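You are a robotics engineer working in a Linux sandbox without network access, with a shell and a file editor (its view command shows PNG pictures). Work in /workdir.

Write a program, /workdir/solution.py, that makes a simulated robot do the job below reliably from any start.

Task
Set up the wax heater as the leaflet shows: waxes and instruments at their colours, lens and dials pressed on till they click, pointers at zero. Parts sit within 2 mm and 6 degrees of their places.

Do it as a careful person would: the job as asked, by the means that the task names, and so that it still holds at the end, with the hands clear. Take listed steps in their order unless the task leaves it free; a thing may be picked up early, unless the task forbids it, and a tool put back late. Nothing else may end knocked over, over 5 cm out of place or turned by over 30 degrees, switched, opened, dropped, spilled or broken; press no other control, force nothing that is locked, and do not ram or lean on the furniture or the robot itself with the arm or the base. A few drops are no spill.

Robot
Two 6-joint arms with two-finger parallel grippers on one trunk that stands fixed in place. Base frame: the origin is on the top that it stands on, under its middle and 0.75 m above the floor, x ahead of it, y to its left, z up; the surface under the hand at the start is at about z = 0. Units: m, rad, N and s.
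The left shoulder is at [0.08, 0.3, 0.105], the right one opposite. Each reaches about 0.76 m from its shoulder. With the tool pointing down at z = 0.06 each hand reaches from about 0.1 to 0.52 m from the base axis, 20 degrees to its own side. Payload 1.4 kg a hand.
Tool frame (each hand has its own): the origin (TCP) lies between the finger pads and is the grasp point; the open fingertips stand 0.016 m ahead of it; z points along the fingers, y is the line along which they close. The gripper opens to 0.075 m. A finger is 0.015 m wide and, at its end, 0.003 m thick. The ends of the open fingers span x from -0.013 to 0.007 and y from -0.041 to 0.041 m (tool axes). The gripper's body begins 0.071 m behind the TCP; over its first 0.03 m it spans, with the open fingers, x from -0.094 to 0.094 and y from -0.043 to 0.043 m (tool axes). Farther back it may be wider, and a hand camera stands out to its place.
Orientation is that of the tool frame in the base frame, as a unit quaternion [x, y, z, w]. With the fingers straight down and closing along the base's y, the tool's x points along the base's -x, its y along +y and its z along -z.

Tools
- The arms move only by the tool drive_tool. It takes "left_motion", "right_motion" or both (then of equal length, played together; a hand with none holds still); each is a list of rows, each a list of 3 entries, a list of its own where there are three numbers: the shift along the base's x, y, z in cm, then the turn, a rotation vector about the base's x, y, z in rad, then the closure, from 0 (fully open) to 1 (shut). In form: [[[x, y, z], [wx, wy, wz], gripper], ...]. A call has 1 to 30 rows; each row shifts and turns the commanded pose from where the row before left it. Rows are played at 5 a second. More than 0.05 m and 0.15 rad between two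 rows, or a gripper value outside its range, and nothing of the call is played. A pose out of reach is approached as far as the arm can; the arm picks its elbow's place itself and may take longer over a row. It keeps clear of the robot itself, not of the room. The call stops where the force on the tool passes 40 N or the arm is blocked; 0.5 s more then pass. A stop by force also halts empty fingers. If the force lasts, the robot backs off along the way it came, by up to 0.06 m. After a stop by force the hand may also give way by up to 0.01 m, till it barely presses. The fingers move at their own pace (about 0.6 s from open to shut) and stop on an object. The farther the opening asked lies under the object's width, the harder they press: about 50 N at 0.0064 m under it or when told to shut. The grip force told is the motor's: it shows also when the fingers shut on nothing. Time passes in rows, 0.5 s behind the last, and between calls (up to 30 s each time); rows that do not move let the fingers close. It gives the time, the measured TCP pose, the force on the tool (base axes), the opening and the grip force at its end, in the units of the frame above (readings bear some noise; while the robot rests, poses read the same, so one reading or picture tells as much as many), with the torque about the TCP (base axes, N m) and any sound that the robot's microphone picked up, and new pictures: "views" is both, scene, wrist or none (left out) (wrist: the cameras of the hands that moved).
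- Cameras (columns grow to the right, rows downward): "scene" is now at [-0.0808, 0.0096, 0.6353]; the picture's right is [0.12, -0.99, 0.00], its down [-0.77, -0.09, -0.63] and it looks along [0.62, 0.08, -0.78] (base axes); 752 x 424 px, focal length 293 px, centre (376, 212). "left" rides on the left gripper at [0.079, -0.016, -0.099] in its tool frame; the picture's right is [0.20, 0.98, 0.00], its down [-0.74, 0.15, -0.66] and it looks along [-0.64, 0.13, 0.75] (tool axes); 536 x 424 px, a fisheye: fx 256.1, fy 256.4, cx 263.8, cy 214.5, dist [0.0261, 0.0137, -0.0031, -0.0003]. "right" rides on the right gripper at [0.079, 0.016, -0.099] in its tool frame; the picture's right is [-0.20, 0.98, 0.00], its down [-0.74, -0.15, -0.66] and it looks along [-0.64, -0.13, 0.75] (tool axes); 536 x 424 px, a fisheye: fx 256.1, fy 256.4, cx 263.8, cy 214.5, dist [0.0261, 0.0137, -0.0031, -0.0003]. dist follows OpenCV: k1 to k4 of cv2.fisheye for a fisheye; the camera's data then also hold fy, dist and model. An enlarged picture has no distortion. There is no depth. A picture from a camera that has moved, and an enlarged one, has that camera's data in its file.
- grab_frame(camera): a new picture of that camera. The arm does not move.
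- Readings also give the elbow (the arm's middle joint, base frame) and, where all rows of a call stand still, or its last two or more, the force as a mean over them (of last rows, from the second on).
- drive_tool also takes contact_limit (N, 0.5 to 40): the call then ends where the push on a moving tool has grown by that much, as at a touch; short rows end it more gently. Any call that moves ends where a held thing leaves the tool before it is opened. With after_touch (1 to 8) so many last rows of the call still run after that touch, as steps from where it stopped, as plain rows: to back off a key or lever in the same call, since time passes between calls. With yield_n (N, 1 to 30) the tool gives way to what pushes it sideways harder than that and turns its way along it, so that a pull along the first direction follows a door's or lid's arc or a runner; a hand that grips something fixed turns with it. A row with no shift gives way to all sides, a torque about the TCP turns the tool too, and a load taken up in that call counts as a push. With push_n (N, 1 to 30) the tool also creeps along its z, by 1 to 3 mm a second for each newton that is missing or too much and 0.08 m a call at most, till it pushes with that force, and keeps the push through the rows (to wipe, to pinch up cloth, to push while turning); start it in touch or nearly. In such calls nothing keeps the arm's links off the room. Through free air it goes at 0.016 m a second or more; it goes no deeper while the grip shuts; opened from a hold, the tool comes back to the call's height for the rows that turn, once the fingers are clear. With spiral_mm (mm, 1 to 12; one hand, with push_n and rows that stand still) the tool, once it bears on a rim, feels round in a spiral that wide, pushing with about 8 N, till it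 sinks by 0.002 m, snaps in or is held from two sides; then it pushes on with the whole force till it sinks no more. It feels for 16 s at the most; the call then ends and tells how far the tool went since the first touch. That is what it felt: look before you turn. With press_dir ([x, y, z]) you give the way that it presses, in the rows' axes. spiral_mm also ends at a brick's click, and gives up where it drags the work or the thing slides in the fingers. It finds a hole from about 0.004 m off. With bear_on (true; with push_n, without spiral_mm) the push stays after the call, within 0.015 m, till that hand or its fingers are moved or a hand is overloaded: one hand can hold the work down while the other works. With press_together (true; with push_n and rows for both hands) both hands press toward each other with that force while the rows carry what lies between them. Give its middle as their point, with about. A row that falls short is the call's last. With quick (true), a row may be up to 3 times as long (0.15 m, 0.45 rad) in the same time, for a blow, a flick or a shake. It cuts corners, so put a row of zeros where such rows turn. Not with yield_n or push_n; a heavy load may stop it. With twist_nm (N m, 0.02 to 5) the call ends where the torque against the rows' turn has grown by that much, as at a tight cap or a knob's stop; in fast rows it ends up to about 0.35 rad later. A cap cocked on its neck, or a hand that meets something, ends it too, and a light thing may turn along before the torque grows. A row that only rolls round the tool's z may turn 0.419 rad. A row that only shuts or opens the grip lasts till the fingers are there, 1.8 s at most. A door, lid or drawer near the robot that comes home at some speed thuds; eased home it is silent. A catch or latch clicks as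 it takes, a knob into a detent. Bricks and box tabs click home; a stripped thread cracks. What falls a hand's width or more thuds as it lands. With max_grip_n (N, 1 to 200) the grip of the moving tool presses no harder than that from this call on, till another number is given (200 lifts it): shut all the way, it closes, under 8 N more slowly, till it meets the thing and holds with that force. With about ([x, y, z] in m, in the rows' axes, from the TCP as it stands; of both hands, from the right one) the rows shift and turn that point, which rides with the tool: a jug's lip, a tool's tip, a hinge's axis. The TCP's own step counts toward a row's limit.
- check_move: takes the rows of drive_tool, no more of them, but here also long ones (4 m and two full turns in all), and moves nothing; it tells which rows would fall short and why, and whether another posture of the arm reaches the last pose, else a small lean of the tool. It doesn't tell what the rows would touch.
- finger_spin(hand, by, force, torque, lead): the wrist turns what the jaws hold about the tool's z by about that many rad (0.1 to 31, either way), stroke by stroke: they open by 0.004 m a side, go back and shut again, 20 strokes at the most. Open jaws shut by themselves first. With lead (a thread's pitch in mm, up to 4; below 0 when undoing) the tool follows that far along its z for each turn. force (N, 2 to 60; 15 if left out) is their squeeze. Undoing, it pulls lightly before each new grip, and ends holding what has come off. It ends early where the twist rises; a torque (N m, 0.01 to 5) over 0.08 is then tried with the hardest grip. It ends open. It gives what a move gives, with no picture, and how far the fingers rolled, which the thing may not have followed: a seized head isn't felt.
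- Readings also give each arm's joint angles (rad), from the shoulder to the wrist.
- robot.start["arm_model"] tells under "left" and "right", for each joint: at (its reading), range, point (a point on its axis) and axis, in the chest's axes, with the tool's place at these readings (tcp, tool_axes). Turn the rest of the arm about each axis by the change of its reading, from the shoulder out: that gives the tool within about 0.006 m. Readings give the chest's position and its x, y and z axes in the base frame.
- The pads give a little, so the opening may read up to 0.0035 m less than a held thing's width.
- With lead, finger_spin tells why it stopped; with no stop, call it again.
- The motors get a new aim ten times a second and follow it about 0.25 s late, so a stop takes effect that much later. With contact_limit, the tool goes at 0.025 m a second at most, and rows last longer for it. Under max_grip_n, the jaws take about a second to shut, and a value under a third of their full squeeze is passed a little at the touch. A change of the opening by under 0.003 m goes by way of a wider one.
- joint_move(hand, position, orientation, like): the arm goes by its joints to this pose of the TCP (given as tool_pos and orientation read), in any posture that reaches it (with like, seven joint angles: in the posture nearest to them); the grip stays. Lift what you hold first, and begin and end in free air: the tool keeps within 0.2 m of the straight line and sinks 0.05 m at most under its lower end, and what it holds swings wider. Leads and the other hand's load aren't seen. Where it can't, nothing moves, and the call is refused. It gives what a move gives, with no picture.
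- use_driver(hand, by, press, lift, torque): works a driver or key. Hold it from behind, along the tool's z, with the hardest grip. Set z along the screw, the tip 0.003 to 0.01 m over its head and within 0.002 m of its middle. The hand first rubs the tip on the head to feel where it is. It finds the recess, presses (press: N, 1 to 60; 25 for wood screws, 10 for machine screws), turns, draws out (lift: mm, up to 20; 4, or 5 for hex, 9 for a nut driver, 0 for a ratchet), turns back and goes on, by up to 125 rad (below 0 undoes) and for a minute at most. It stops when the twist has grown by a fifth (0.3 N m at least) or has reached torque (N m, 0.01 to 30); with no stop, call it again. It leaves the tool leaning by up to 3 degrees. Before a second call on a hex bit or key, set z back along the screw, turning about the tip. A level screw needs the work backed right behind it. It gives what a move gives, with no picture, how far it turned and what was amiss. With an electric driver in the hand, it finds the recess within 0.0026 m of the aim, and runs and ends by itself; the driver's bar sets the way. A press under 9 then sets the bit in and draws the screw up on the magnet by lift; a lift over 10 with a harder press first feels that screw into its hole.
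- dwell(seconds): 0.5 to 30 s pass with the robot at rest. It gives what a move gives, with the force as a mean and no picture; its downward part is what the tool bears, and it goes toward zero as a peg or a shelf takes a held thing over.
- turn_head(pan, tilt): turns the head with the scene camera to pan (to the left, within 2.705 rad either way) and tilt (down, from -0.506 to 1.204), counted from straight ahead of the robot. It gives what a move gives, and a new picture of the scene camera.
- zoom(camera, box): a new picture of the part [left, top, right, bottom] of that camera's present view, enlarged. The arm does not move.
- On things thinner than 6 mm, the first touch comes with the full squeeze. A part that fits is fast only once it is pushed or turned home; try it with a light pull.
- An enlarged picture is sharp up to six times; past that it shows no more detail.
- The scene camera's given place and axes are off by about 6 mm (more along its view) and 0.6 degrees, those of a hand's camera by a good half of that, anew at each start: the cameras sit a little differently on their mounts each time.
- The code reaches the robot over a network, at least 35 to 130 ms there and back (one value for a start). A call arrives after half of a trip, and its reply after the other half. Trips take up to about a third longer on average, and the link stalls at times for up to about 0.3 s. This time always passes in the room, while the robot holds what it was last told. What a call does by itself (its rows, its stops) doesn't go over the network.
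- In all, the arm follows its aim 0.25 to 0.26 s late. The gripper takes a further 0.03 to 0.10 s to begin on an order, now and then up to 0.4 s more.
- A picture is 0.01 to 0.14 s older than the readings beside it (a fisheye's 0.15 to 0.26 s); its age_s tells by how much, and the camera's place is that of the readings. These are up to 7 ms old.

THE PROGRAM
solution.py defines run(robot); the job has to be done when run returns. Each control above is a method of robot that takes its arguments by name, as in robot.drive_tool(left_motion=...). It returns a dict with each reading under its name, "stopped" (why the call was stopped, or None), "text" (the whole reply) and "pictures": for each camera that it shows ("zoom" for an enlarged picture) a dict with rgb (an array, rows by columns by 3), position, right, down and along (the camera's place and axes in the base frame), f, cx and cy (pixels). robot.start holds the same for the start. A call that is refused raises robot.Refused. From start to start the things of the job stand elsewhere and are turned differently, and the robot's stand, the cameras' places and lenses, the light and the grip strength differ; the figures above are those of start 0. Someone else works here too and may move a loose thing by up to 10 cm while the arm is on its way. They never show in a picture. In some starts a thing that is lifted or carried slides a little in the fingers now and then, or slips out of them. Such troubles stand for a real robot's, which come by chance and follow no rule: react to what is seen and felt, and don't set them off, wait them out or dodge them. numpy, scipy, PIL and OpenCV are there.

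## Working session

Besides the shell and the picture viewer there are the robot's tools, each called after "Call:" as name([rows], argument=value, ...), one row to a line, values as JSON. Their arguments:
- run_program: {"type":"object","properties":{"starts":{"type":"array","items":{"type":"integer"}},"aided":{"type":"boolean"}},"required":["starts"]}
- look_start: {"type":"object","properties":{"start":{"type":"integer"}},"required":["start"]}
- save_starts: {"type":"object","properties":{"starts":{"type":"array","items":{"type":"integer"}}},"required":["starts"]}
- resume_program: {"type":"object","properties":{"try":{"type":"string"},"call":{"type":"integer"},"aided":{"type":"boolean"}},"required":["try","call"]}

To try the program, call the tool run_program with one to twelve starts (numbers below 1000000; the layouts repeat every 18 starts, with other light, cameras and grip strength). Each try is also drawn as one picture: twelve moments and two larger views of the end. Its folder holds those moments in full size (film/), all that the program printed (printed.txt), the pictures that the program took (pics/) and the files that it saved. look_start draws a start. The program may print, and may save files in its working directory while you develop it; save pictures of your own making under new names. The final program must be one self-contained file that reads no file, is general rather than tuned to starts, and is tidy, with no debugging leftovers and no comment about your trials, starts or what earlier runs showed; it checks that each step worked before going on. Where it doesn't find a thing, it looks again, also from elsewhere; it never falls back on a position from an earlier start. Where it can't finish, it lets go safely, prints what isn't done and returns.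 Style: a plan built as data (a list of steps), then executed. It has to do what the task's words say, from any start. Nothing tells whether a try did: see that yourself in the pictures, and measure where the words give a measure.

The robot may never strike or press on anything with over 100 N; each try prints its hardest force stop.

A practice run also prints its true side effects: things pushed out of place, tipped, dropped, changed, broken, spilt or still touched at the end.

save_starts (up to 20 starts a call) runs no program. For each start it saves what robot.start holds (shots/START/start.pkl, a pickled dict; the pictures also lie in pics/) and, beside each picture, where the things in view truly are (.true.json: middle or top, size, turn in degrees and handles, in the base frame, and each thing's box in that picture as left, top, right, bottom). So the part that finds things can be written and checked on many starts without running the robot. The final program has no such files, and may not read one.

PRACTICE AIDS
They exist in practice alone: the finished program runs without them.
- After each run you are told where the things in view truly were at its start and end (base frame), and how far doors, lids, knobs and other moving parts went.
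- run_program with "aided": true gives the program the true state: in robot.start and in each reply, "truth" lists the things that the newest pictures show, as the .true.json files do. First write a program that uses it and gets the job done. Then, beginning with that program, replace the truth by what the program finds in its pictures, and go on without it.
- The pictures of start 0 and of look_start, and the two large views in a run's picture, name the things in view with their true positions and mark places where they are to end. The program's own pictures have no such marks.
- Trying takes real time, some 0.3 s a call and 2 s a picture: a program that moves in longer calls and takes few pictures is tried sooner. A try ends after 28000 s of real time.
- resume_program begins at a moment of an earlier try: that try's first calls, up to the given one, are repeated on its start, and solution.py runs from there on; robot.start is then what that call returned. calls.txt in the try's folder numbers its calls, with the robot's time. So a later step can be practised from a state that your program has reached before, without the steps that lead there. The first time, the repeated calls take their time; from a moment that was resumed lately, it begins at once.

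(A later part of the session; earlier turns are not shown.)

View /tmp/t.png

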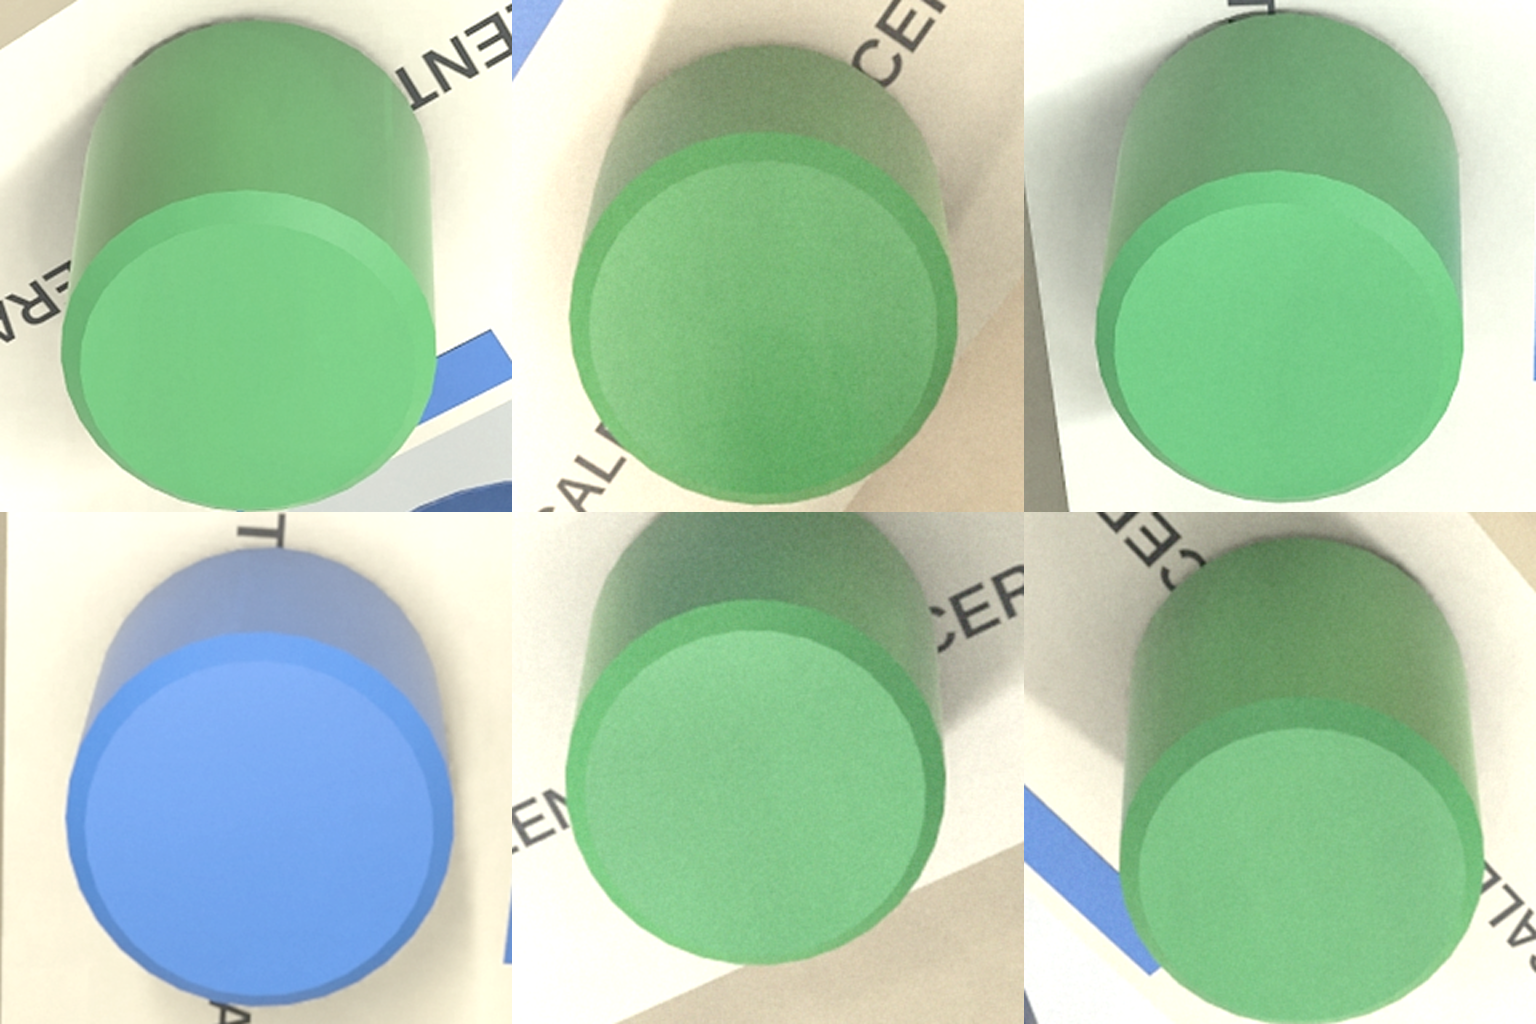

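```bash
cd /workdir; ls; ls src; wc -l src/*.py
```

```text
aimerr.py
dump
ed.py
endpics.py
ev.py
getv.py
holderr.py
lab.py
lib.py
load.py
meas.py
mk.sh
mock.py
old
pics
py.py
replay.py
runs
shots
show.py
solution.py
src
src_v1
src_v2
src_v3
src_v4
src_v5
src_v6
src_v7
start0
strip.py
t_base.py
t_c.py
t_cal.py
t_drop.py
t_f.py
t_far.py
t_first.py
t_hold.py
t_lens.py
t_origin.py
t_plan.py
t_pots.py
t_reg.py
t_seat.py
t_slide.py
t_survey.py
t_wax.py
t_wax2.py
t_x.py
tile.py
arm.py
cam.py
dev.py
e1.py
e2.py
e3.py
e4.py
e5.py
e6.py
e7.py
e8.py
eh.py
faults.py
fit.py
heater.py
job.py
kin.py
motion.py
parts.py
plan.py
shapes.py
sight.py
space.py
survey.py
turned.py
   203 src/arm.py
    91 src/cam.py
    41 src/dev.py
    31 src/e1.py
    57 src/e2.py
    79 src/e3.py
    45 src/e4.py
    23 src/e5.py
    20 src/e6.py
    27 src/e7.py
    56 src/e8.py
    34 src/eh.py
    27 src/faults.py
   158 src/fit.py
    51 src/heater.py
   309 src/job.py
   155 src/kin.py
   126 src/motion.py
    92 src/parts.py
   278 src/plan.py
   139 src/shapes.py
   288 src/sight.py
   100 src/space.py
   335 src/survey.py
    64 src/turned.py
  2829 total
```

```bash
cd /workdir; cat src/job.py
```

```text
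# ---------------------------------------------------------------- the job
class Step:
    """One part to its seat, in the heater's axes. entry: how far above the seat it first meets anything;
    drop: how far above the seat it is let go; click: whether it is pressed home."""

    def __init__(self, name, kind, seat, entry, drop=0.0, click=False):
        self.name, self.kind, self.seat, self.entry, self.drop, self.click = name, kind, Pose(seat), entry, drop, click


def make_plan():
    floor = DECK - WELL_DEPTH
    wells = list(zip(WAXES, WELL_X, PLUGS))
    return ([Step(f'pot in the {c} well', POT, (x, WELL_Y, floor), WELL_DEPTH) for c, x, _ in wells]
            + [Step(f'{c} wax in its pot', plug, (x, WELL_Y, floor + 0.004), 0.034, drop=0.018) for c, x, plug in wells]
            + [Step(f'lid on the {c} wax', LID, (x, WELL_Y, floor + 0.032), 0.006) for c, x, _ in wells]
            + [Step('lens on the lamp', LENS, STUB, 0.006, click=True)]
            + [Step(f'{side} dial at zero', DIAL, shaft, 0.009, click=True) for side, shaft in zip(('left', 'right'), SHAFTS)]
            + [Step('stand in its frame', STAND, (0, FRAME_Y, DECK), 0.005)]
            + [Step(f'{k.colour} instrument in its ring', k, (x, FRAME_Y, DECK + 0.006), 0.024) for k, x in zip(INSTRUMENTS, RING_X)])


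NUDGES = np.array([(0, 0, 0), (1.3, 0, 0), (-1.3, 0, 0), (0, 1.3, 0), (0, -1.3, 0), (2.6, 0, 0), (-2.6, 0, 0)]) / 1000
MOST_CARRIES = 14


class Job(Watcher):
    """Carries out a plan. is_stale: whether something is no longer where it was last seen; attempt: the move being begun."""
    is_stale, attempt = False, None

    def choose(self, step, parts):
        """The easiest move that brings one of these parts toward the step's seat, or None."""
        seat = self.room.heater @ step.seat
        parts = sorted(parts, key=lambda p: np.linalg.norm(p.middle - seat.p) + (p.score < SURE))
        best = None
        for licence, good_enough in enumerate((5, 8, 20)):
            for part in parts:
                if best is None or best.cost > good_enough:
                    move = plan_move(self.arms, self.room, part, seat, step.drop, licence, self.allows)
                    best = move if move and (best is None or move.cost < best.cost) else best
        if best is None:
            return None
        say(' move', best.arm.hand, best.cost, 'last' if best.is_last else 'relay', best.part.pose.p * 1000, best.span * 1000, [int(np.degrees(np.arccos(min(1, -T.up[2])))) for T in (best.tool, best.goal @ best.hold.inv)])
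        return best

    def confirm(self, part, arm=None):
        if not self.is_there(part, arm):
            self.lose(part.middle)
            raise Trouble(f'no {part.kind.name} where it was seen')

    def approach(self, step):
        """Takes a hand over a part for the step, till its camera shows the part where the move expects it; gives the move."""
        room, kind = self.room, step.kind
        parts = [p for p in room.loose if p.kind is kind]
        move = self.choose(step, parts)
        for _ in range(6):
            if move is None:
                for part in parts:
                    self.confirm(part)
                move = self.choose(step, parts)
            if move is None:
                self.lose(parts[0].middle)
                raise Trouble(f'no way to reach the {kind.name}')
            arm, part, before, self.attempt = move.arm, move.part, move.part.pose, move
            self.hover(arm, move.tool, move.rise)
            if abs(arm.reading('grip_width') - min(move.span + 0.03, OPENING)) > 0.005:
                self.open_to(arm, move.span + 0.03)
            is_above = self.locate(arm, part)
            if not is_above:
                self.confirm(part, arm)
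            shift = np.linalg.norm(part.middle - before @ kind.middle) + 0.04 * np.linalg.norm(part.pose.minus(before)[3:])
            is_free = np.isfinite(efforts(arm, stack([move.tool]), move.span, room.solids(part), give=0.0015)[0])
            if shift > 0.015 or not (is_free and self.allows(arm, move.tool, 0)):
                move = self.choose(step, [part]) or self.choose(step, parts)
            elif shift < 0.006:
                if not is_above:
                    self.hover(arm, move.tool, move.rise)
                return move
        raise Trouble(f'the {kind.name} does not stay in place')

    def pick(self, step):
        move, room, kind = self.approach(step), self.room, step.kind
        arm, part, tool = move.arm, move.part, move.tool
        ways = stack([raised(tool, h) for h in (0, 0.015, 0.03)])
        room_left = {gap: clearance(ways, hand_balls(arm.hand, move.span + 2 * gap), room.solids(part)).min() for gap in (0.015, 0.009, GAP)}
        gap = next(g for g, left in room_left.items() if left > min(0.005, room_left[GAP] - 0.0003))
        if gap < 0.015:
            self.open_to(arm, move.span + 2 * gap)
        self.check(arm.follow(self.line(arm, raised(tool, move.rise - 0.015))))
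        self.settle(arm, tool)
        move.hold = Pose((arm.tool().inv @ tool @ PADS.p - PADS.p) * [1, 0, 1]) @ move.hold
        self.open_to(arm, 0, FIRM_GRIP_FORCE if step.click else GRIP_FORCE)
        self.held, move.taken = move, move.hold
        say('  gripped', arm.reading('grip_width') * 1000, arm.reading('grip_force'))
        if not self.holds():
            self.held = None
            self.open_to(arm, max(move.span, arm.reading('grip_width')) + 2 * gap)
            raise Trouble(f'the {kind.name} is not in the hand')
        room.loose.remove(part)
        self.attempt = None
        self.check(self.withdraw(arm))

    def aim(self, poses, slack=0.0):
        """Makes that one of these poses the held part's goal which is easiest to reach; tells whether there is one."""
        move = self.held
        tools = stack(poses) @ move.hold.inv
        cost = efforts(move.arm, tools, move.width, self.room.solids(), slack, 0.0015)
        cost += 3 * np.linalg.norm((tools.R - (move.goal @ move.hold.inv).R) / 2, axis=(1, 2))
        cost += 20 * np.linalg.norm(stack(poses).p - move.goal.p, axis=1)
        if np.isfinite(cost.min()):
            move.goal = poses[cost.argmin()]
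        return np.isfinite(cost.min())

    def aim_at_seat(self, step, heater):
        seat, move = heater @ step.seat, self.held
        if step.kind in PLUGS and move.goal.up[2] < 0:
            seat = seat @ Pose(Z * step.kind.height, rot(X * np.pi))
        if step.kind in (DIAL, STAND):
            return self.aim([seat])
        now = heading_of(seat.R.T @ move.goal.R)
        return self.aim([seat @ Pose(Z * 0, rot(Z * (now + a))) for a in np.arange(48) * np.pi / 24], step.drop and step.entry - 0.01)

    def let_go(self):
        move, self.held = self.held, None
        move.arm.follow([move.arm.motors()], pace=0.01)
        self.open_to(move.arm, move.width + 0.008)
        self.withdraw(move.arm, rise_over(move.arm.tool(), move.part.kind, move.arm.tool() @ move.hold))

    def aim_at_table(self):
        """Makes a free place on the table the held part's goal, flat if it can be; gives from how high it has to be let go."""
        move, room = self.held, self.room
        now, kind = move.arm.tool() @ move.hold, move.part.kind
        spots = free_spots(room, move.part, now.p * [1, 1, 0])
        for axes in (kind.settled(now.R), tool_axes(0, 0.2) @ move.hold.R):
            poses = [kind.resting(spot, rot(Z * a) @ axes, room.level(spot)) for spot in spots for a in np.arange(12) * np.pi / 6]
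            for slack in (0.002, 0.008, 0.016):
                if poses and self.aim(poses, slack):
                    return slack
        raise Trouble('no room to set it down')

    def set_down(self):
        """Sets the held part down on the table: at its goal if that is one, else wherever there is room."""
        move, room = self.held, self.room
        arm, kind = move.arm, move.part.kind
        slack = 0.002 if not move.is_last and self.aim([move.goal], 0.002) else self.aim_at_table()
        self.hover(arm, move.goal @ move.hold.inv, 0.03 + slack)
        self.see_hold()
        self.check(arm.follow(self.line(arm, (move.goal @ move.hold.inv).moved(Z * (slack - 0.006))), pace=0.012))
        middle = arm.tool() @ move.hold @ kind.middle
        self.let_go()
        if kind in INSTRUMENTS and move.goal.up[2] > 0.5:
            return self.lose(middle)
        room.loose.append(Part(kind, kind.resting(middle, kind.settled(move.goal.R), room.level(middle))))
        room.loose[-1].failures = move.part.failures + [move] * move.is_last

    def insert(self, step):
        """Lowers the held part from just above its entry; tells whether it went home."""
        move = self.held
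        arm = move.arm

        def height():
            say('  down', (arm.tool() @ move.hold).minus(move.goal) * 1000, arm.reading('wrist_force'), self.link.heard)
            return (arm.tool() @ move.hold).minus(move.goal)[2]

        self.link.heard = ''
        self.shift(arm, -Z * (height() - step.entry + 0.009))
        if step.click:
            left = height()
            home = arm.solve(arm.tool().moved(-Z * min(left, 0.002)))
            for force in (6, 10, 15, 22) if left < step.entry - 0.0015 else (6,):
                if 'snap' not in self.link.heard:
                    self.check(arm.follow([arm.pushing(home, move.goal.p, -Z * force)], pace=0.008))
                    height()
            return 'snap' in self.link.heard
        left = height()
        if step.entry > 0.01 and left < step.entry - 0.0025:
            self.shift(arm, -Z * (left - (step.drop or -0.003)))
            left = height()
        return left < (step.entry - 0.007 if step.drop else 0.003)

    def put(self, step):
        """Brings the held part to the step's seat; tells whether it was let go there."""
        move, room = self.held, self.room
        arm = move.arm

        def over(lift, nudge=Z * 0):
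            tool = move.goal @ move.hold.inv
            return tool.moved(Z * (step.entry + lift) + flat(tool).R @ nudge)

        def is_aimed():
            heater, _ = self.see_heater(arm, move.goal.p * [1, 1, 0] + Z * DECK)
            keep('aim', arm.hand, list(STOCK).index(step.kind), heater, arm.tool() @ move.hold)
            return self.aim_at_seat(step, heater)

        if not self.aim_at_seat(step, room.heater):
            return False
        for nudge in NUDGES:
            for _ in range(3):
                self.hover(arm, over(0), 0.025)
                self.see_hold()
                if not is_aimed():
                    return False
                if np.linalg.norm(over(0).minus(arm.tool()) * [1, 1, 0, 0.05, 0.05, 0.05]) < 0.01:
                    break
            self.settle(arm, over(0.006, nudge), 0.002)
            if not is_aimed():
                return False
            self.settle(arm, over(0.003, nudge), 0.0007)
            if self.insert(step):
                self.link.heard = ''
                self.let_go()
                if step.click and 'pop' in self.link.heard:
                    room.loose.append(Part(step.kind, move.goal.moved(Z * step.entry)))
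                else:
                    room.done.append(step)
                    self.review([step], arm)
                return True
            self.check(arm.follow([arm.motors()] + self.line(arm, over(0.012)), pace=0.01))
        return False

    def lose(self, point):
        self.loss, self.is_stale = point, True

    def recover(self):
        """Brings the hand into free air. A part that has left it is lost; one that has turned in it is to be set down."""
        arm = self.busy
        if self.attempt:
            self.attempt.part.failures.append(self.attempt)
            self.attempt = None
        if arm is None:
            return
        if self.held and not self.holds():
            if arm.reading('grip_width') > 0.005:
                self.held.width, self.held.is_last = arm.reading('grip_width') + 0.001, False
                self.held.goal = arm.tool() @ self.held.hold
            else:
                self.held = None
                self.lose(arm.tool().p)
        if clearance(stack([arm.tool()]), hand_balls(arm.hand, 0.04), self.room.solids())[0] < 0.025:
            self.withdraw(arm)

    def take_stock(self, plan, kind):
        """Looks for all that is not in its place, a part of this kind first of all: it may have fallen into a seat."""
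        self.is_stale = False
        self.survey()
        if self.loss is not None and np.linalg.norm((self.loss - self.room.heater.p)[:2]) < 0.17:
            open_seats = [s for s in plan if s.kind is kind and not s.click and s not in self.room.done and self.room.missing()[kind] > 0]
            if open_seats or self.room.on_show():
                self.review(self.room.on_show() + open_seats)
        self.sweep([kind])

    def carry(self, plan, step):
        """Brings a part for the step to its seat, or a stage nearer."""
        if self.held and self.held.part.kind is not step.kind:
            return self.set_down()
        if not self.held and (self.is_stale or not any(p.kind is step.kind for p in self.room.loose)):
            return self.take_stock(plan, step.kind)
        if not self.held:
            self.pick(step)
        self.held.tries += 1
        if not (self.held.is_last and self.held.tries <= 2 and self.put(step)):
            self.set_down()

    def work(self, plan):
        """Does the first step that is not done, again and again, till a last look finds all in place."""
        carries = {step: 0 for step in plan + [None]}
        while True:
            step = next((step for step in plan if step not in self.room.done), None)
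            carries[step] += 1
            if carries[step] > MOST_CARRIES:
                raise Trouble(f'gave up on the {step.name}' if step else 'no last look at the heater')
            say('STEP', step and step.name, self.link.last['clock'])
            try:
                if step:
                    self.carry(plan, step)
                    continue
                self.review(self.room.on_show())
                if len(self.room.done) == len(plan):
                    return
            except Trouble as trouble:
                say('TROUBLE', trouble)
                self.recover()

    def finish(self):
        """Sets down what is held, at the worst straight below the hand, and draws the hands back."""
        for attempt in range(5):
            try:
                if self.held and attempt < 3:
                    self.set_down()
                elif self.held:
                    arm = self.held.arm
                    arm.follow(self.line(arm, Pose(arm.tool().p * [1, 1, 0], arm.tool().R)), contact_limit=6)
                    self.let_go()
                return self.park()
            except Trouble:
                self.recover()


def run(robot):
    job, plan = Job(robot), make_plan()
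    try:
        job.start_up()
        job.work(plan)
    except (Trouble, robot.Refused) as trouble:
        print('Stopped:', trouble)
    job.finish()
    left = [step.name for step in plan if step not in job.room.done]
    print('Not done: ' + ', '.join(left) if left else 'The wax heater is set up.')
```

```bash
cd /workdir; cat src/sight.py src/motion.py
```

```text
# ---------------------------------------------------------------- looking
def in_axes(R, info):
    turn = np.kron(np.eye(2), R)
    return turn @ info @ turn.T


def moved_by(kind, pose, before):
    """How far a part's outline has gone between two poses."""
    if kind.is_round and kind is not DIAL:
        return np.linalg.norm(pose @ kind.middle - before @ kind.middle) + kind.radius * np.linalg.norm(pose.up - before.up)
    return np.linalg.norm(pose @ kind.hull - before @ kind.hull, axis=1).max()


def fit_hold(view, kind, hold):
    """The best fit of a part that the fingers took at hold, and in which it may have slid or turned since."""
    doubt = np.diag(np.array([0.0015, 0.0004, 0.001, 0.01, 0.004 if kind is LENS else 0.015 if kind in INSTRUMENTS else 0.05, 0.01]) ** 2)
    doubt[3:, 3:] += np.outer(hold.up, hold.up) * 0.1 * (kind is DIAL)
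    view.mask = None if kind in INSTRUMENTS else view.mask
    fit, info, expected = Fit(view, kind.whole), in_axes(view.tool.R, np.linalg.inv(doubt)), view.tool @ hold
    scale = fit.scale(expected.p)

    def attempts(poses, reach, keep):
        found = sorted((fit.search(pose, info, reach * scale, 4) for pose in poses), key=lambda f: -f[1])
        starts = [pose for pose, _ in found[:keep]]
        starts = [pointed(view, pose) for pose in starts] if kind is DIAL else starts
        return [copy.copy(fit).run(pose, info, 0.001 * scale) for pose in starts]

    def merit(found):
        return found.score - 2 * max(0, found.score - found.cover - 0.17) - 0.09 * np.tanh(moved_by(kind, found.pose, expected) / 0.008)

    ray = unit(expected.p - view.p)
    fits = [copy.copy(fit).run(expected, info, 0.002 * scale)] + attempts([expected], 0.003, 1)
    fits += attempts([expected.moved(ray * d) for d in (-0.002, 0.002)], 0.004, 2)
    if max(map(merit, fits)) < 0.75:
        pivot = Pose(Z * (TIP - 0.006))
        turns = np.arange(-5, 6) * 0.15 if kind is not LENS else [0]
        fits += attempts([view.tool @ pivot.moved(Z * d, Y * a) @ pivot.inv @ hold for a in turns for d in (-0.004, 0, 0.004)], 0.008, 8)
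    return max(fits, key=merit)


class Watcher(Mover):
    """Keeps the room's picture true. loss: where a part was last lost from sight or from the hand; gaze: the head's pan and tilt;
    sweeps: how many searches in a row have left something missing."""
    loss, gaze, sweeps = None, None, 0

    def start_up(self):
        def lifted(arm):
            d = arm.tool().p - foot(arm.hand)
            return [arm.solve(polar(arm.hand, 0.3, np.arctan2(d[1], d[0]), 0.2, 0.44)), arm.solve(polar(arm.hand, 0.25, 0, 0.28, 0.8)), self.parked(arm)]

        self.check(self.link.drive({arm: lifted(arm) for arm in self.arms}))
        for closure in (0.8, 0.0):
            for arm in self.arms:
                arm.closure = closure
            self.link.drive({arm: [arm.motors(arm.command)] for arm in self.arms}, rest=2)
            for arm in self.arms:
                arm.find_fingers()
        self.survey()
        for arm in self.arms:
            self.calibrate(arm)
        self.sweep(STOCK)

    def panorama(self, gaze):
        """The head camera's view, pieced together from enlarged tiles."""
        whole, tiles = View(self.link.call('turn_head', pan=gaze[0], tilt=gaze[1])['pictures']['scene']), []
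        size = np.array(whole.rgb.shape[1::-1])
        for centre in [(u, v) for v in (-0.235, 0.215) for u in (-0.76, 0, 0.76)]:
            box = np.clip([whole.c + whole.f * (centre + s * size / 1800) for s in (-1, 1)], 0, size)
            tiles.append(View(self.link.call('zoom', camera='scene', box=box.ravel().tolist())['pictures']['zoom']))
        return stitch(tiles, 900)

    def survey(self):
        """Looks over the table with the head's camera."""
        self.park()
        room, arms = self.room, [b for arm in self.arms for b in bones(arm.hand, arm.motors() + arm.zero)]
        for gaze in [self.gaze] if self.gaze else [(0.0, 1.1), (0.0, 1.0), (0.25, 1.05), (-0.25, 1.05)]:
            view = self.panorama(gaze)
            if chart_room(view, room, arms):
                self.gaze = gaze
                break
        else:
            raise Trouble('the heater is not in sight')
        found = find_loose(view, room, room.unfitted(), arms, 0.001, (0.36, 0.0), (0.38, 0.9), self.loss is not None)
        for part in found:
            part.is_surveyed = True
        for part in room.loose:
            part.score = min(part.score, SURE + 0.05 * part.is_checked)
        room.loose = distinct(found + room.loose, room.unfitted(), view.p)
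        room.holders = room.holders or [Solid(Pose([*p.pose.p[:2], MAT]), (0.009, 0.009, 0.018), True) for p in found if p.kind in INSTRUMENTS]
        say('survey', room.heater.p * 1000, ' '.join('%s:%.2f(%.0f,%.0f,%.1f)' % (p.kind.name[:4], p.score, *p.middle[:2] * 1000, p.pose.up[2]) for p in room.loose))

    def look_at(self, point, first=None, slant=0.0):
        """Takes a hand, best the first one, to where its camera sees point well; gives that arm, or None."""
        options = [(cost - (arm is self.busy) - 5 * (arm is first), arm, tools[i]) for arm in self.arms
                   for tools, costs in [viewpoints(arm, point, self.room, 6, slant)] for i, cost in enumerate(costs) if cost < 30]
        for _, arm, tool in sorted(options, key=lambda option: option[0]):
            path = self.way(arm, arm.solve(tool))
            if path:
                self.check(arm.follow(path, rest=2))
                return arm
        return None

    def is_there(self, part, first=None):
        """Looks at a part from the side; forgets it if it is not there."""
        arm = self.look_at(part.middle, first, 0.5)
        if arm and self.locate(arm, part, 0.42):
            return True
        self.room.loose.remove(part)
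        self.room.ghosts.append(part)
        return False

    def sweep(self, kinds):
        """Checks doubtful finds with the hands' cameras and searches while parts of these kinds are missing: first where
        a part was lost, then where the head's camera cannot see, then all over the table."""
        room = self.room
        points = np.array([(x, y, 0.01) for x in np.arange(-0.06, 0.68, 0.02) for y in np.arange(-0.8, 0.8, 0.02)])
        screens = BASES + [heater_body(room.heater)] + room.fitted(room.heater)
        is_open = np.min([s.distance(points) for s in BASES + room.sides + room.leaflet], 0) > 0.01
        points = points[is_open & (np.min([np.linalg.norm(points - foot(hand), axis=1) for hand in SIDE], 0) < 0.66)]
        on_deck = heater_body(room.heater).distance(points) < 0
        need = 0.1 + np.any([s.hides(points, room.eye.p, 0.012) for s in screens + BASE_PLATES], 0) * ~on_deck
        if self.loss is not None:
            need += 4 * np.exp(-np.linalg.norm((points - self.loss)[:, :2], axis=1) / 0.08)
        points[on_deck, 2] += DECK
        apart = np.linalg.norm(points[:, None] - points, axis=2)
        for _ in range(20):
            for part in [part for part in room.loose if room.doubts(part)]:
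                self.is_there(part)
            if not (room.lacks(kinds) and need.any()):
                break
            i = ((apart < 0.09) @ need * (0.5 + (need > 0))).argmax()
            arm = self.look_at(points[i], slant=self.sweeps % 3 * 0.3)
            need[apart[i] < (0.03 if arm else 0.09)] = 0
            if arm:
                view, known = arm.picture(points[i], 0.14), [s for part in room.loose for s in part.solids()]
                found = find_loose(view, room, room.missing(), known, 0.002, points[i, :2], (0.16, 0.16), self.loss is not None)
                room.loose = distinct(found, room.unfitted(), view.p, room.loose)
                need[(apart[i] < 0.13) & view.shows(points, view.project(points)) & ~np.any([s.hides(points, view.p) for s in screens], 0)] = 0
                say('sweep', points[i] * 1000, ' '.join('%s:%.2f(%.0f,%.0f,%.1f)' % (p.kind.name[:4], p.score, *p.middle[:2] * 1000, p.pose.up[2]) for p in found))
        self.sweeps = (self.sweeps + 1) * room.lacks(kinds)

    def see_heater(self, arm, point, reach=0.01, is_datum=False):
        """The heater's pose as this arm's camera finds it, with the picture."""
        room = self.room
        view = arm.picture(point, 0.13 if is_datum else 0.1)
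        for solid in self.held.part.kind.solids(view.tool @ self.held.hold) if self.held else ():
            view.paint(view.mask, solid.corners(), 3)
        fit = refind_heater(view, room, reach)
        if fit.score < 0.65:
            wide = refind_heater(view, room, 0.11)
            fit = wide if wide.score > fit.score + 0.1 else fit
        say('  heater', fit.score, fit.seen, fit.pose.minus(room.heater) * 1000)
        keep('fit', arm.hand, -1, fit.pose, Pose(view.p, view.R), fit.score)
        is_unmoved = np.linalg.norm(fit.pose.minus(room.heater) * [1, 1, 1, 0.15, 0.15, 0.15]) < 0.008
        if fit.score < (0.4 if is_unmoved else 0.65) or fit.pose.up[2] < 0.98:
            raise Trouble('the heater is not where it was')
        if is_datum:
            return arm.learn(fit, room.heater, spread(0.0002, 0.001), True), view
        heater = arm.learn(fit, flat(fit.pose), spread((1, 1, 0.0003), (0.002, 0.002, 1)))
        room.heater = flat(heater)
        return heater, view

    def calibrate(self, arm):
        """Looks at the heater from the stations that tell most of how the arm truly stands."""
        room, casts = self.room, []
        deck, known = room.heater @ (Z * DECK), np.eye(6) / 0.05 ** 2
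        tools, costs = viewpoints(arm, deck, room, 150)
        gains = [J.T @ spread(0.001, 0.004) @ J / (1 + 0.3 * (cost - costs[0])) ** 2
                 for q, cost in zip(arm.solve(tools), costs) for J in [jacobian(arm.hand, q, deck)]]
        for _ in range(5):
            i = np.argmax([np.linalg.slogdet(known + gain)[1] for gain in gains]) if arm.sightings else 0
            gain, gains[i] = gains[i], 0 * gains[i]
            try:
                self.travel(arm, arm.solve(tools[i]))
                heater, view = self.see_heater(arm, deck, 0.02 if arm.sightings else 0.06, True)
            except Trouble:
                tools, gains = tools[1:], gains[1:]
                continue
            known += gain
            casts.append(table_cast(view, deck[:2], (0.2, 0.2), [heater_body(heater)] + room.mats + room.leaflet + BASES))
            arm.cast = np.median(casts, 0)
        say('calibrated', arm.hand, arm.zero * 1000, (arm.base @ Pose(foot(arm.hand))).minus(Pose(foot(arm.hand))) * 1000, arm.datum * 1000, arm.cast)

    def see_mats(self, view, point, screens):
        """Sets the edges of the mats near point right by this view."""
        for mat in self.room.mats:
            fit = Fit(view, MatShape(mat.pose.inv @ point, 0.06), screens)
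            fit.run(mat.pose, spread((0.008, 0.008, 1e-4), (1e-3, 1e-3, 0.005)), 0.014 * fit.scale(point))
            if fit.score > 0.6 + 14 * np.linalg.norm(fit.pose.p - mat.pose.p):
                say('  mat', fit.score, fit.pose.minus(mat.pose) * 1000)
                mat.pose = flat(fit.pose)

    def locate(self, arm, part, least=0.5):
        """Finds the part anew in the hand's camera; tells whether it shows with that score at least."""
        kind, room, before = part.kind, self.room, part.pose
        view = arm.picture(part.middle, 0.03 + kind.radius)
        screens = [heater_body(room.heater)] * int(part.middle[2] < DECK) + BASES + room.fitted(room.heater)
        screens += [s for other in room.loose if other is not part for s in other.solids()]
        self.see_mats(view, part.middle, screens + part.solids())
        fit = fit_resting(view, kind, [before], 0.025, room, screens, 0.003)
        if fit.score < 0.8 or kind in PLUGS + [LENS]:
            point = fit.pose @ kind.middle if fit.score > 0.4 else part.middle
            others = [find_at(view, kind, point, room, screens, upright, 0.003) for upright in (True, False)]
            fit = max([fit] + [f for f in others if f.score > fit.score + 0.02], key=lambda f: f.score)
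        say('  locate', kind.name, fit.score, (fit.pose @ kind.middle - part.middle) * 1000, fit.pose.up[2], fit.is_level)
        keep('locate', arm.hand, list(STOCK).index(kind), fit.pose, Pose(view.p, view.R), fit.score)
        if fit.score < least:
            return False
        pose, middle = fit.pose, fit.pose @ kind.middle
        if fit.is_level:
            across = 0.002 if part.is_surveyed and np.linalg.norm(middle - before @ kind.middle) < 0.022 else 1
            known = kind.resting(before @ kind.middle if across < 1 else middle, kind.settled(pose.R), fit.under)
            pose = arm.learn(fit, known, spread((across, across, 0.001), (0.02, 0.02, 1)))
        if fit.is_level or (pose @ kind.hull)[:, 2].min() < fit.under + 0.006 < DECK:
            pose = kind.seen_resting(view.p, pose @ kind.middle, kind.settled(pose.R) if fit.is_level else pose.R, fit.under)
        part.pose, part.score = pose, fit.score
        self.see_mats(view, part.middle, screens + part.solids())
        part.is_surveyed, part.is_checked = False, True
        keep('located', arm.hand, list(STOCK).index(kind), part.pose)
        return True

    def see_hold(self):
        """Finds how the part sits in the hand."""
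        move = self.held
        arm, kind = move.arm, move.part.kind
        if not self.holds():
            raise Trouble(f'the {kind.name} is not in the hand')
        view = arm.picture(arm.tool() @ move.hold @ kind.middle, 0.008 + kind.radius)
        fit = fit_hold(view, kind, move.taken)
        hold = view.tool.inv @ fit.pose
        say('  hold', fit.score, hold.minus(move.taken) * 1000, arm.reading('grip_width') * 1000)
        keep('hold', arm.hand, list(STOCK).index(kind), hold, Pose(view.p, view.R), view.tool, fit.score, move.taken)
        if fit.score > 0.4:
            move.hold, move.taken = hold, hold if moved_by(kind, hold, move.taken) > 0.004 else move.taken

    def see_seat(self, arm, step, heater):
        """Whether the hand's camera shows the step's part in its seat; if not, the part where it shows near by, or None."""
        kind, seat = step.kind, heater @ step.seat
        view = arm.picture(seat @ kind.middle, 0.014 + kind.radius)
        screens = [heater_body(heater.moved(-Z * 0.0005))] + [Solid(heater @ TRIM[0].pose, TRIM[0].half)] * (kind is STAND)
        screens += [s for s in self.room.fitted(heater, step) if kind is STAND or s.distance(seat @ kind.middle) > 0.012]
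        if kind in PLUGS:
            top = seat @ np.vstack([circle(Z * kind.height, r, 16, 0)[:, :3] for r in (0.003, 0.007, 0.01)])
            rim = seat.inv @ (top + (view.p - top) * (0.008 / (view.p - top)[:, 2:]))
            top = top[(np.hypot(rim[:, 0], rim[:, 1]) < 0.014) & view.shows(top, view.project(top))]
            share = has_colour(chroma_of(sample(view.blurred(2), view.project(top)[None])[0]) - view.cast, kind.colour, 0.6).mean() if len(top) else 0
            say('  seated', step.name, len(top), share)
            return share > 0.6, None
        ray, info = unit(seat @ kind.middle - view.p), spread(0.002, 0.03)
        info[:3, :3] += np.outer(ray, ray) / 0.0007 ** 2
        fit = fit_part(view, kind, [seat], 0.002, info, screens)
        aside, turn = np.linalg.norm(np.cross(fit.pose @ kind.middle - seat @ kind.middle, ray)), seat.R.T @ fit.pose.minus(seat)[3:]
        say('  seated', step.name, fit.score, fit.seen, aside * 1000, turn * 100)
        keep('inspect', arm.hand, list(STOCK).index(kind), seat, Pose(view.p, view.R), fit.pose)
        play = 1.5 if kind in INSTRUMENTS else 1
        is_level = np.linalg.norm(turn[:2] / (0.11, 0.033 if kind is STAND else 0.11)) < play
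        if fit.score > 0.55 / play and aside < 0.0035 * play and is_level and abs(turn[2]) < 0.07:
            return True, None
        turns = [Z * 0] + [rot(Z * a) @ X * 0.2 for a in np.arange(6) * np.pi / 3]
        poses = [seat.moved(Z * up, turn) for up in (0.003, step.entry) for turn in turns]
        fit = fit_part(view, kind, poses, 0.012, spread(0.006, 0.15), screens, 4)
        say('  askew', fit.score, (seat.inv @ fit.pose).minus(Pose(Z * 0)) * 1000)
        return False, Part(kind, fit.pose, fit.score) if fit.score * min(1, 0.3 + purity(fit, kind)) > 0.6 else None

    def review(self, steps, arm=None):
        """Takes in which of these steps' parts are in their seats. What seems not to be is looked at again from elsewhere."""
        room, found = self.room, {}
        for slant in (None, 0.5, 0.25)[arm is None:]:
            point = np.mean([room.heater @ step.seat.p for step in steps], 0) * [1, 1, 0] + Z * DECK
            arm = arm if slant is None else self.look_at(point, slant=slant)
            self.check(arm is None and 'no way to see the heater')
            heater, _ = self.see_heater(arm, point)
            for step in list(steps):
                is_seated, part = self.see_seat(arm, step, heater)
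                found[step] = part or found.get(step)
                if is_seated:
                    steps = [other for other in steps if other is not step]
                    room.done += [step] * (step not in room.done)
            if not steps:
                return
        for step in steps:
            if step in room.done and not room.is_under_lid(step):
                room.done.remove(step)
                self.loss = room.heater @ step.seat.p
            if found[step] and room.missing()[step.kind] > 0:
                room.loose.append(found[step])


# ---------------------------------------------------------------- moving
class Trouble(Exception):
    """Something went otherwise than planned."""


SHAKE = np.outer([20, -17, 14, -11, 9, -7, 5, 0], [1, 1, -1, 1, 1, 1]) / 1000
GRIP_FORCE, FIRM_GRIP_FORCE = 22, 45


class Mover:
    """Moves one arm at a time; the other waits, drawn back. held: the move whose part is in the hand."""

    def __init__(self, robot):
        self.link = Link(robot)
        self.arms = [Arm(self.link, hand) for hand in SIDE]
        self.room = Room()
        self.busy, self.held = None, None

    @staticmethod
    def parked(arm):
        return ik(arm.hand, polar(arm.hand, 0.2, 0, 0.5, np.pi / 2))

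    @staticmethod
    def check(stopped):
        if stopped:
            raise Trouble(stopped)

    def use(self, arm):
        if self.busy not in (None, arm):
            self.park()
        self.busy = arm

    def way(self, arm, goal):
        """A path through free air to these motor angles that the robot lets the arm take, or None."""
        self.use(arm)
        balls = hand_balls(arm.hand, arm.reading('grip_width'))
        if self.held:
            balls = np.vstack([balls, np.pad(self.held.hold @ self.held.part.kind.hull[::3], ((0, 0), (0, 1)))])
        for least in (0, 4, 5, 6):
            path = route(arm, goal, balls, self.room.solids(), least)
            if not self.is_near(arm, tools_along(arm, [arm.motors()] + path)) or arm.reaches(path):
                return path
        return None

    def travel(self, arm, goal):
        path = self.way(arm, goal)
        self.check(arm.follow(path, rest=2) if path else 'no way there')

    def hover(self, arm, tool, height):
        """Takes the tool to that height above a pose, or as near to it as the arm reaches."""
        goals = arm.solve(stack([raised(tool, height * share) for share in (1, 0.8, 0.6)]))
        if joint_margin(goals).max() < 0:
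            raise Trouble('out of reach')
        self.travel(arm, goals[np.argmax(joint_margin(goals) >= 0)])

    def park(self):
        if self.busy:
            self.travel(self.busy, self.parked(self.busy))
        self.busy = None

    @staticmethod
    def is_near(arm, tools):
        """Whether the hand comes near the robot itself at any of these poses."""
        return clearance(tools, hand_balls(arm.hand, 0.05), COLUMNS, 0.055, False).min() < 0.055

    def allows(self, arm, tool, spare=0.006):
        """Whether the robot lets the arm come down on a tool pose, and on one by spare nearer to itself."""
        column = min(COLUMNS[:-1], key=lambda solid: solid.distance(tool.p))
        ways = stack([raised(tool, h).moved(unit((column.pose.p - tool.p) * [1, 1, 0]) * spare) for h in (RISE, 0.02, -0.002)])
        if not self.is_near(arm, ways):
            return True
        self.use(arm)
        goals = arm.solve(ways)
        return joint_margin(goals).min() > -0.03 and arm.reaches([vias(arm, arm.motors())[-1], vias(arm, goals[0])[-1], *goals])

    @staticmethod
    def line(arm, tool):
        """Motor angles along the straight way from the present command to a tool pose."""
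        start = arm.tool(arm.command)
        d = tool.minus(start)
        n = 1 + int(np.linalg.norm(d[:3]) / 0.02)
        path = arm.solve(stack([start.moved(d[:3] * k / n, d[3:] * k / n) for k in range(1, n + 1)]))
        if joint_margin(path).min() < -0.03:
            raise Trouble('out of reach')
        return list(path)

    def shift(self, arm, way, pace=0.008):
        self.check(arm.follow(self.line(arm, arm.tool(arm.command).moved(way)), pace))

    def settle(self, arm, tool, tolerance=0.001):
        """Goes straight to a tool pose. A fading shake at the end lets the joints slip through their friction."""
        path, trim, shake = self.line(arm, tool), np.zeros(6), SHAKE
        for _ in range(4):
            stopped = arm.follow(path[:-1] + list(path[-1] + trim + shake), pace=0.02)
            if stopped == 'out of reach':
                shake = shake / 2
            else:
                self.check(stopped)
            miss = tool.minus(arm.tool())[:3]
            say('  settle', miss * 1000)
            if np.linalg.norm(miss[:2]) < 0.004 and miss[2] > -0.003 or arm.rests < 3:
                arm.rest()
            if np.linalg.norm(miss * [1, 1, 0.6]) < tolerance:
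                return
            path, trim = path[-1:], trim + np.clip(0.5 * (path[-1] - arm.motors()), -0.005, 0.005) * (arm.rests > 3)
        if np.linalg.norm(miss) > 0.005:
            raise Trouble('the hand is held up')

    @staticmethod
    def open_to(arm, opening, force=GRIP_FORCE):
        arm.closure = float(np.clip(1 - opening / OPENING, 0, 1))
        arm.follow([arm.motors(arm.command)], max_grip_n=force)

    def withdraw(self, arm, height=RISE):
        """Lifts the hand straight up, as far as it can."""
        for share in (1, 0.8, 0.6, 0.3):
            goal = raised(arm.tool(), height * share)
            if joint_margin(arm.solve(goal)) > 0 and joint_margin(arm.solve(arm.tool(arm.command))) > -0.03:
                return arm.follow(self.line(arm, goal), pace=0.015, rest=1)
        return arm.follow([arm.motors() - [0, 0.12, 0, 0, 0, 0]], pace=0.015)

    def holds(self):
        """Whether the fingers' opening still tells of the part."""
        return self.held is not None and -0.005 < self.held.arm.reading('grip_width') - self.held.width < 0.004
```

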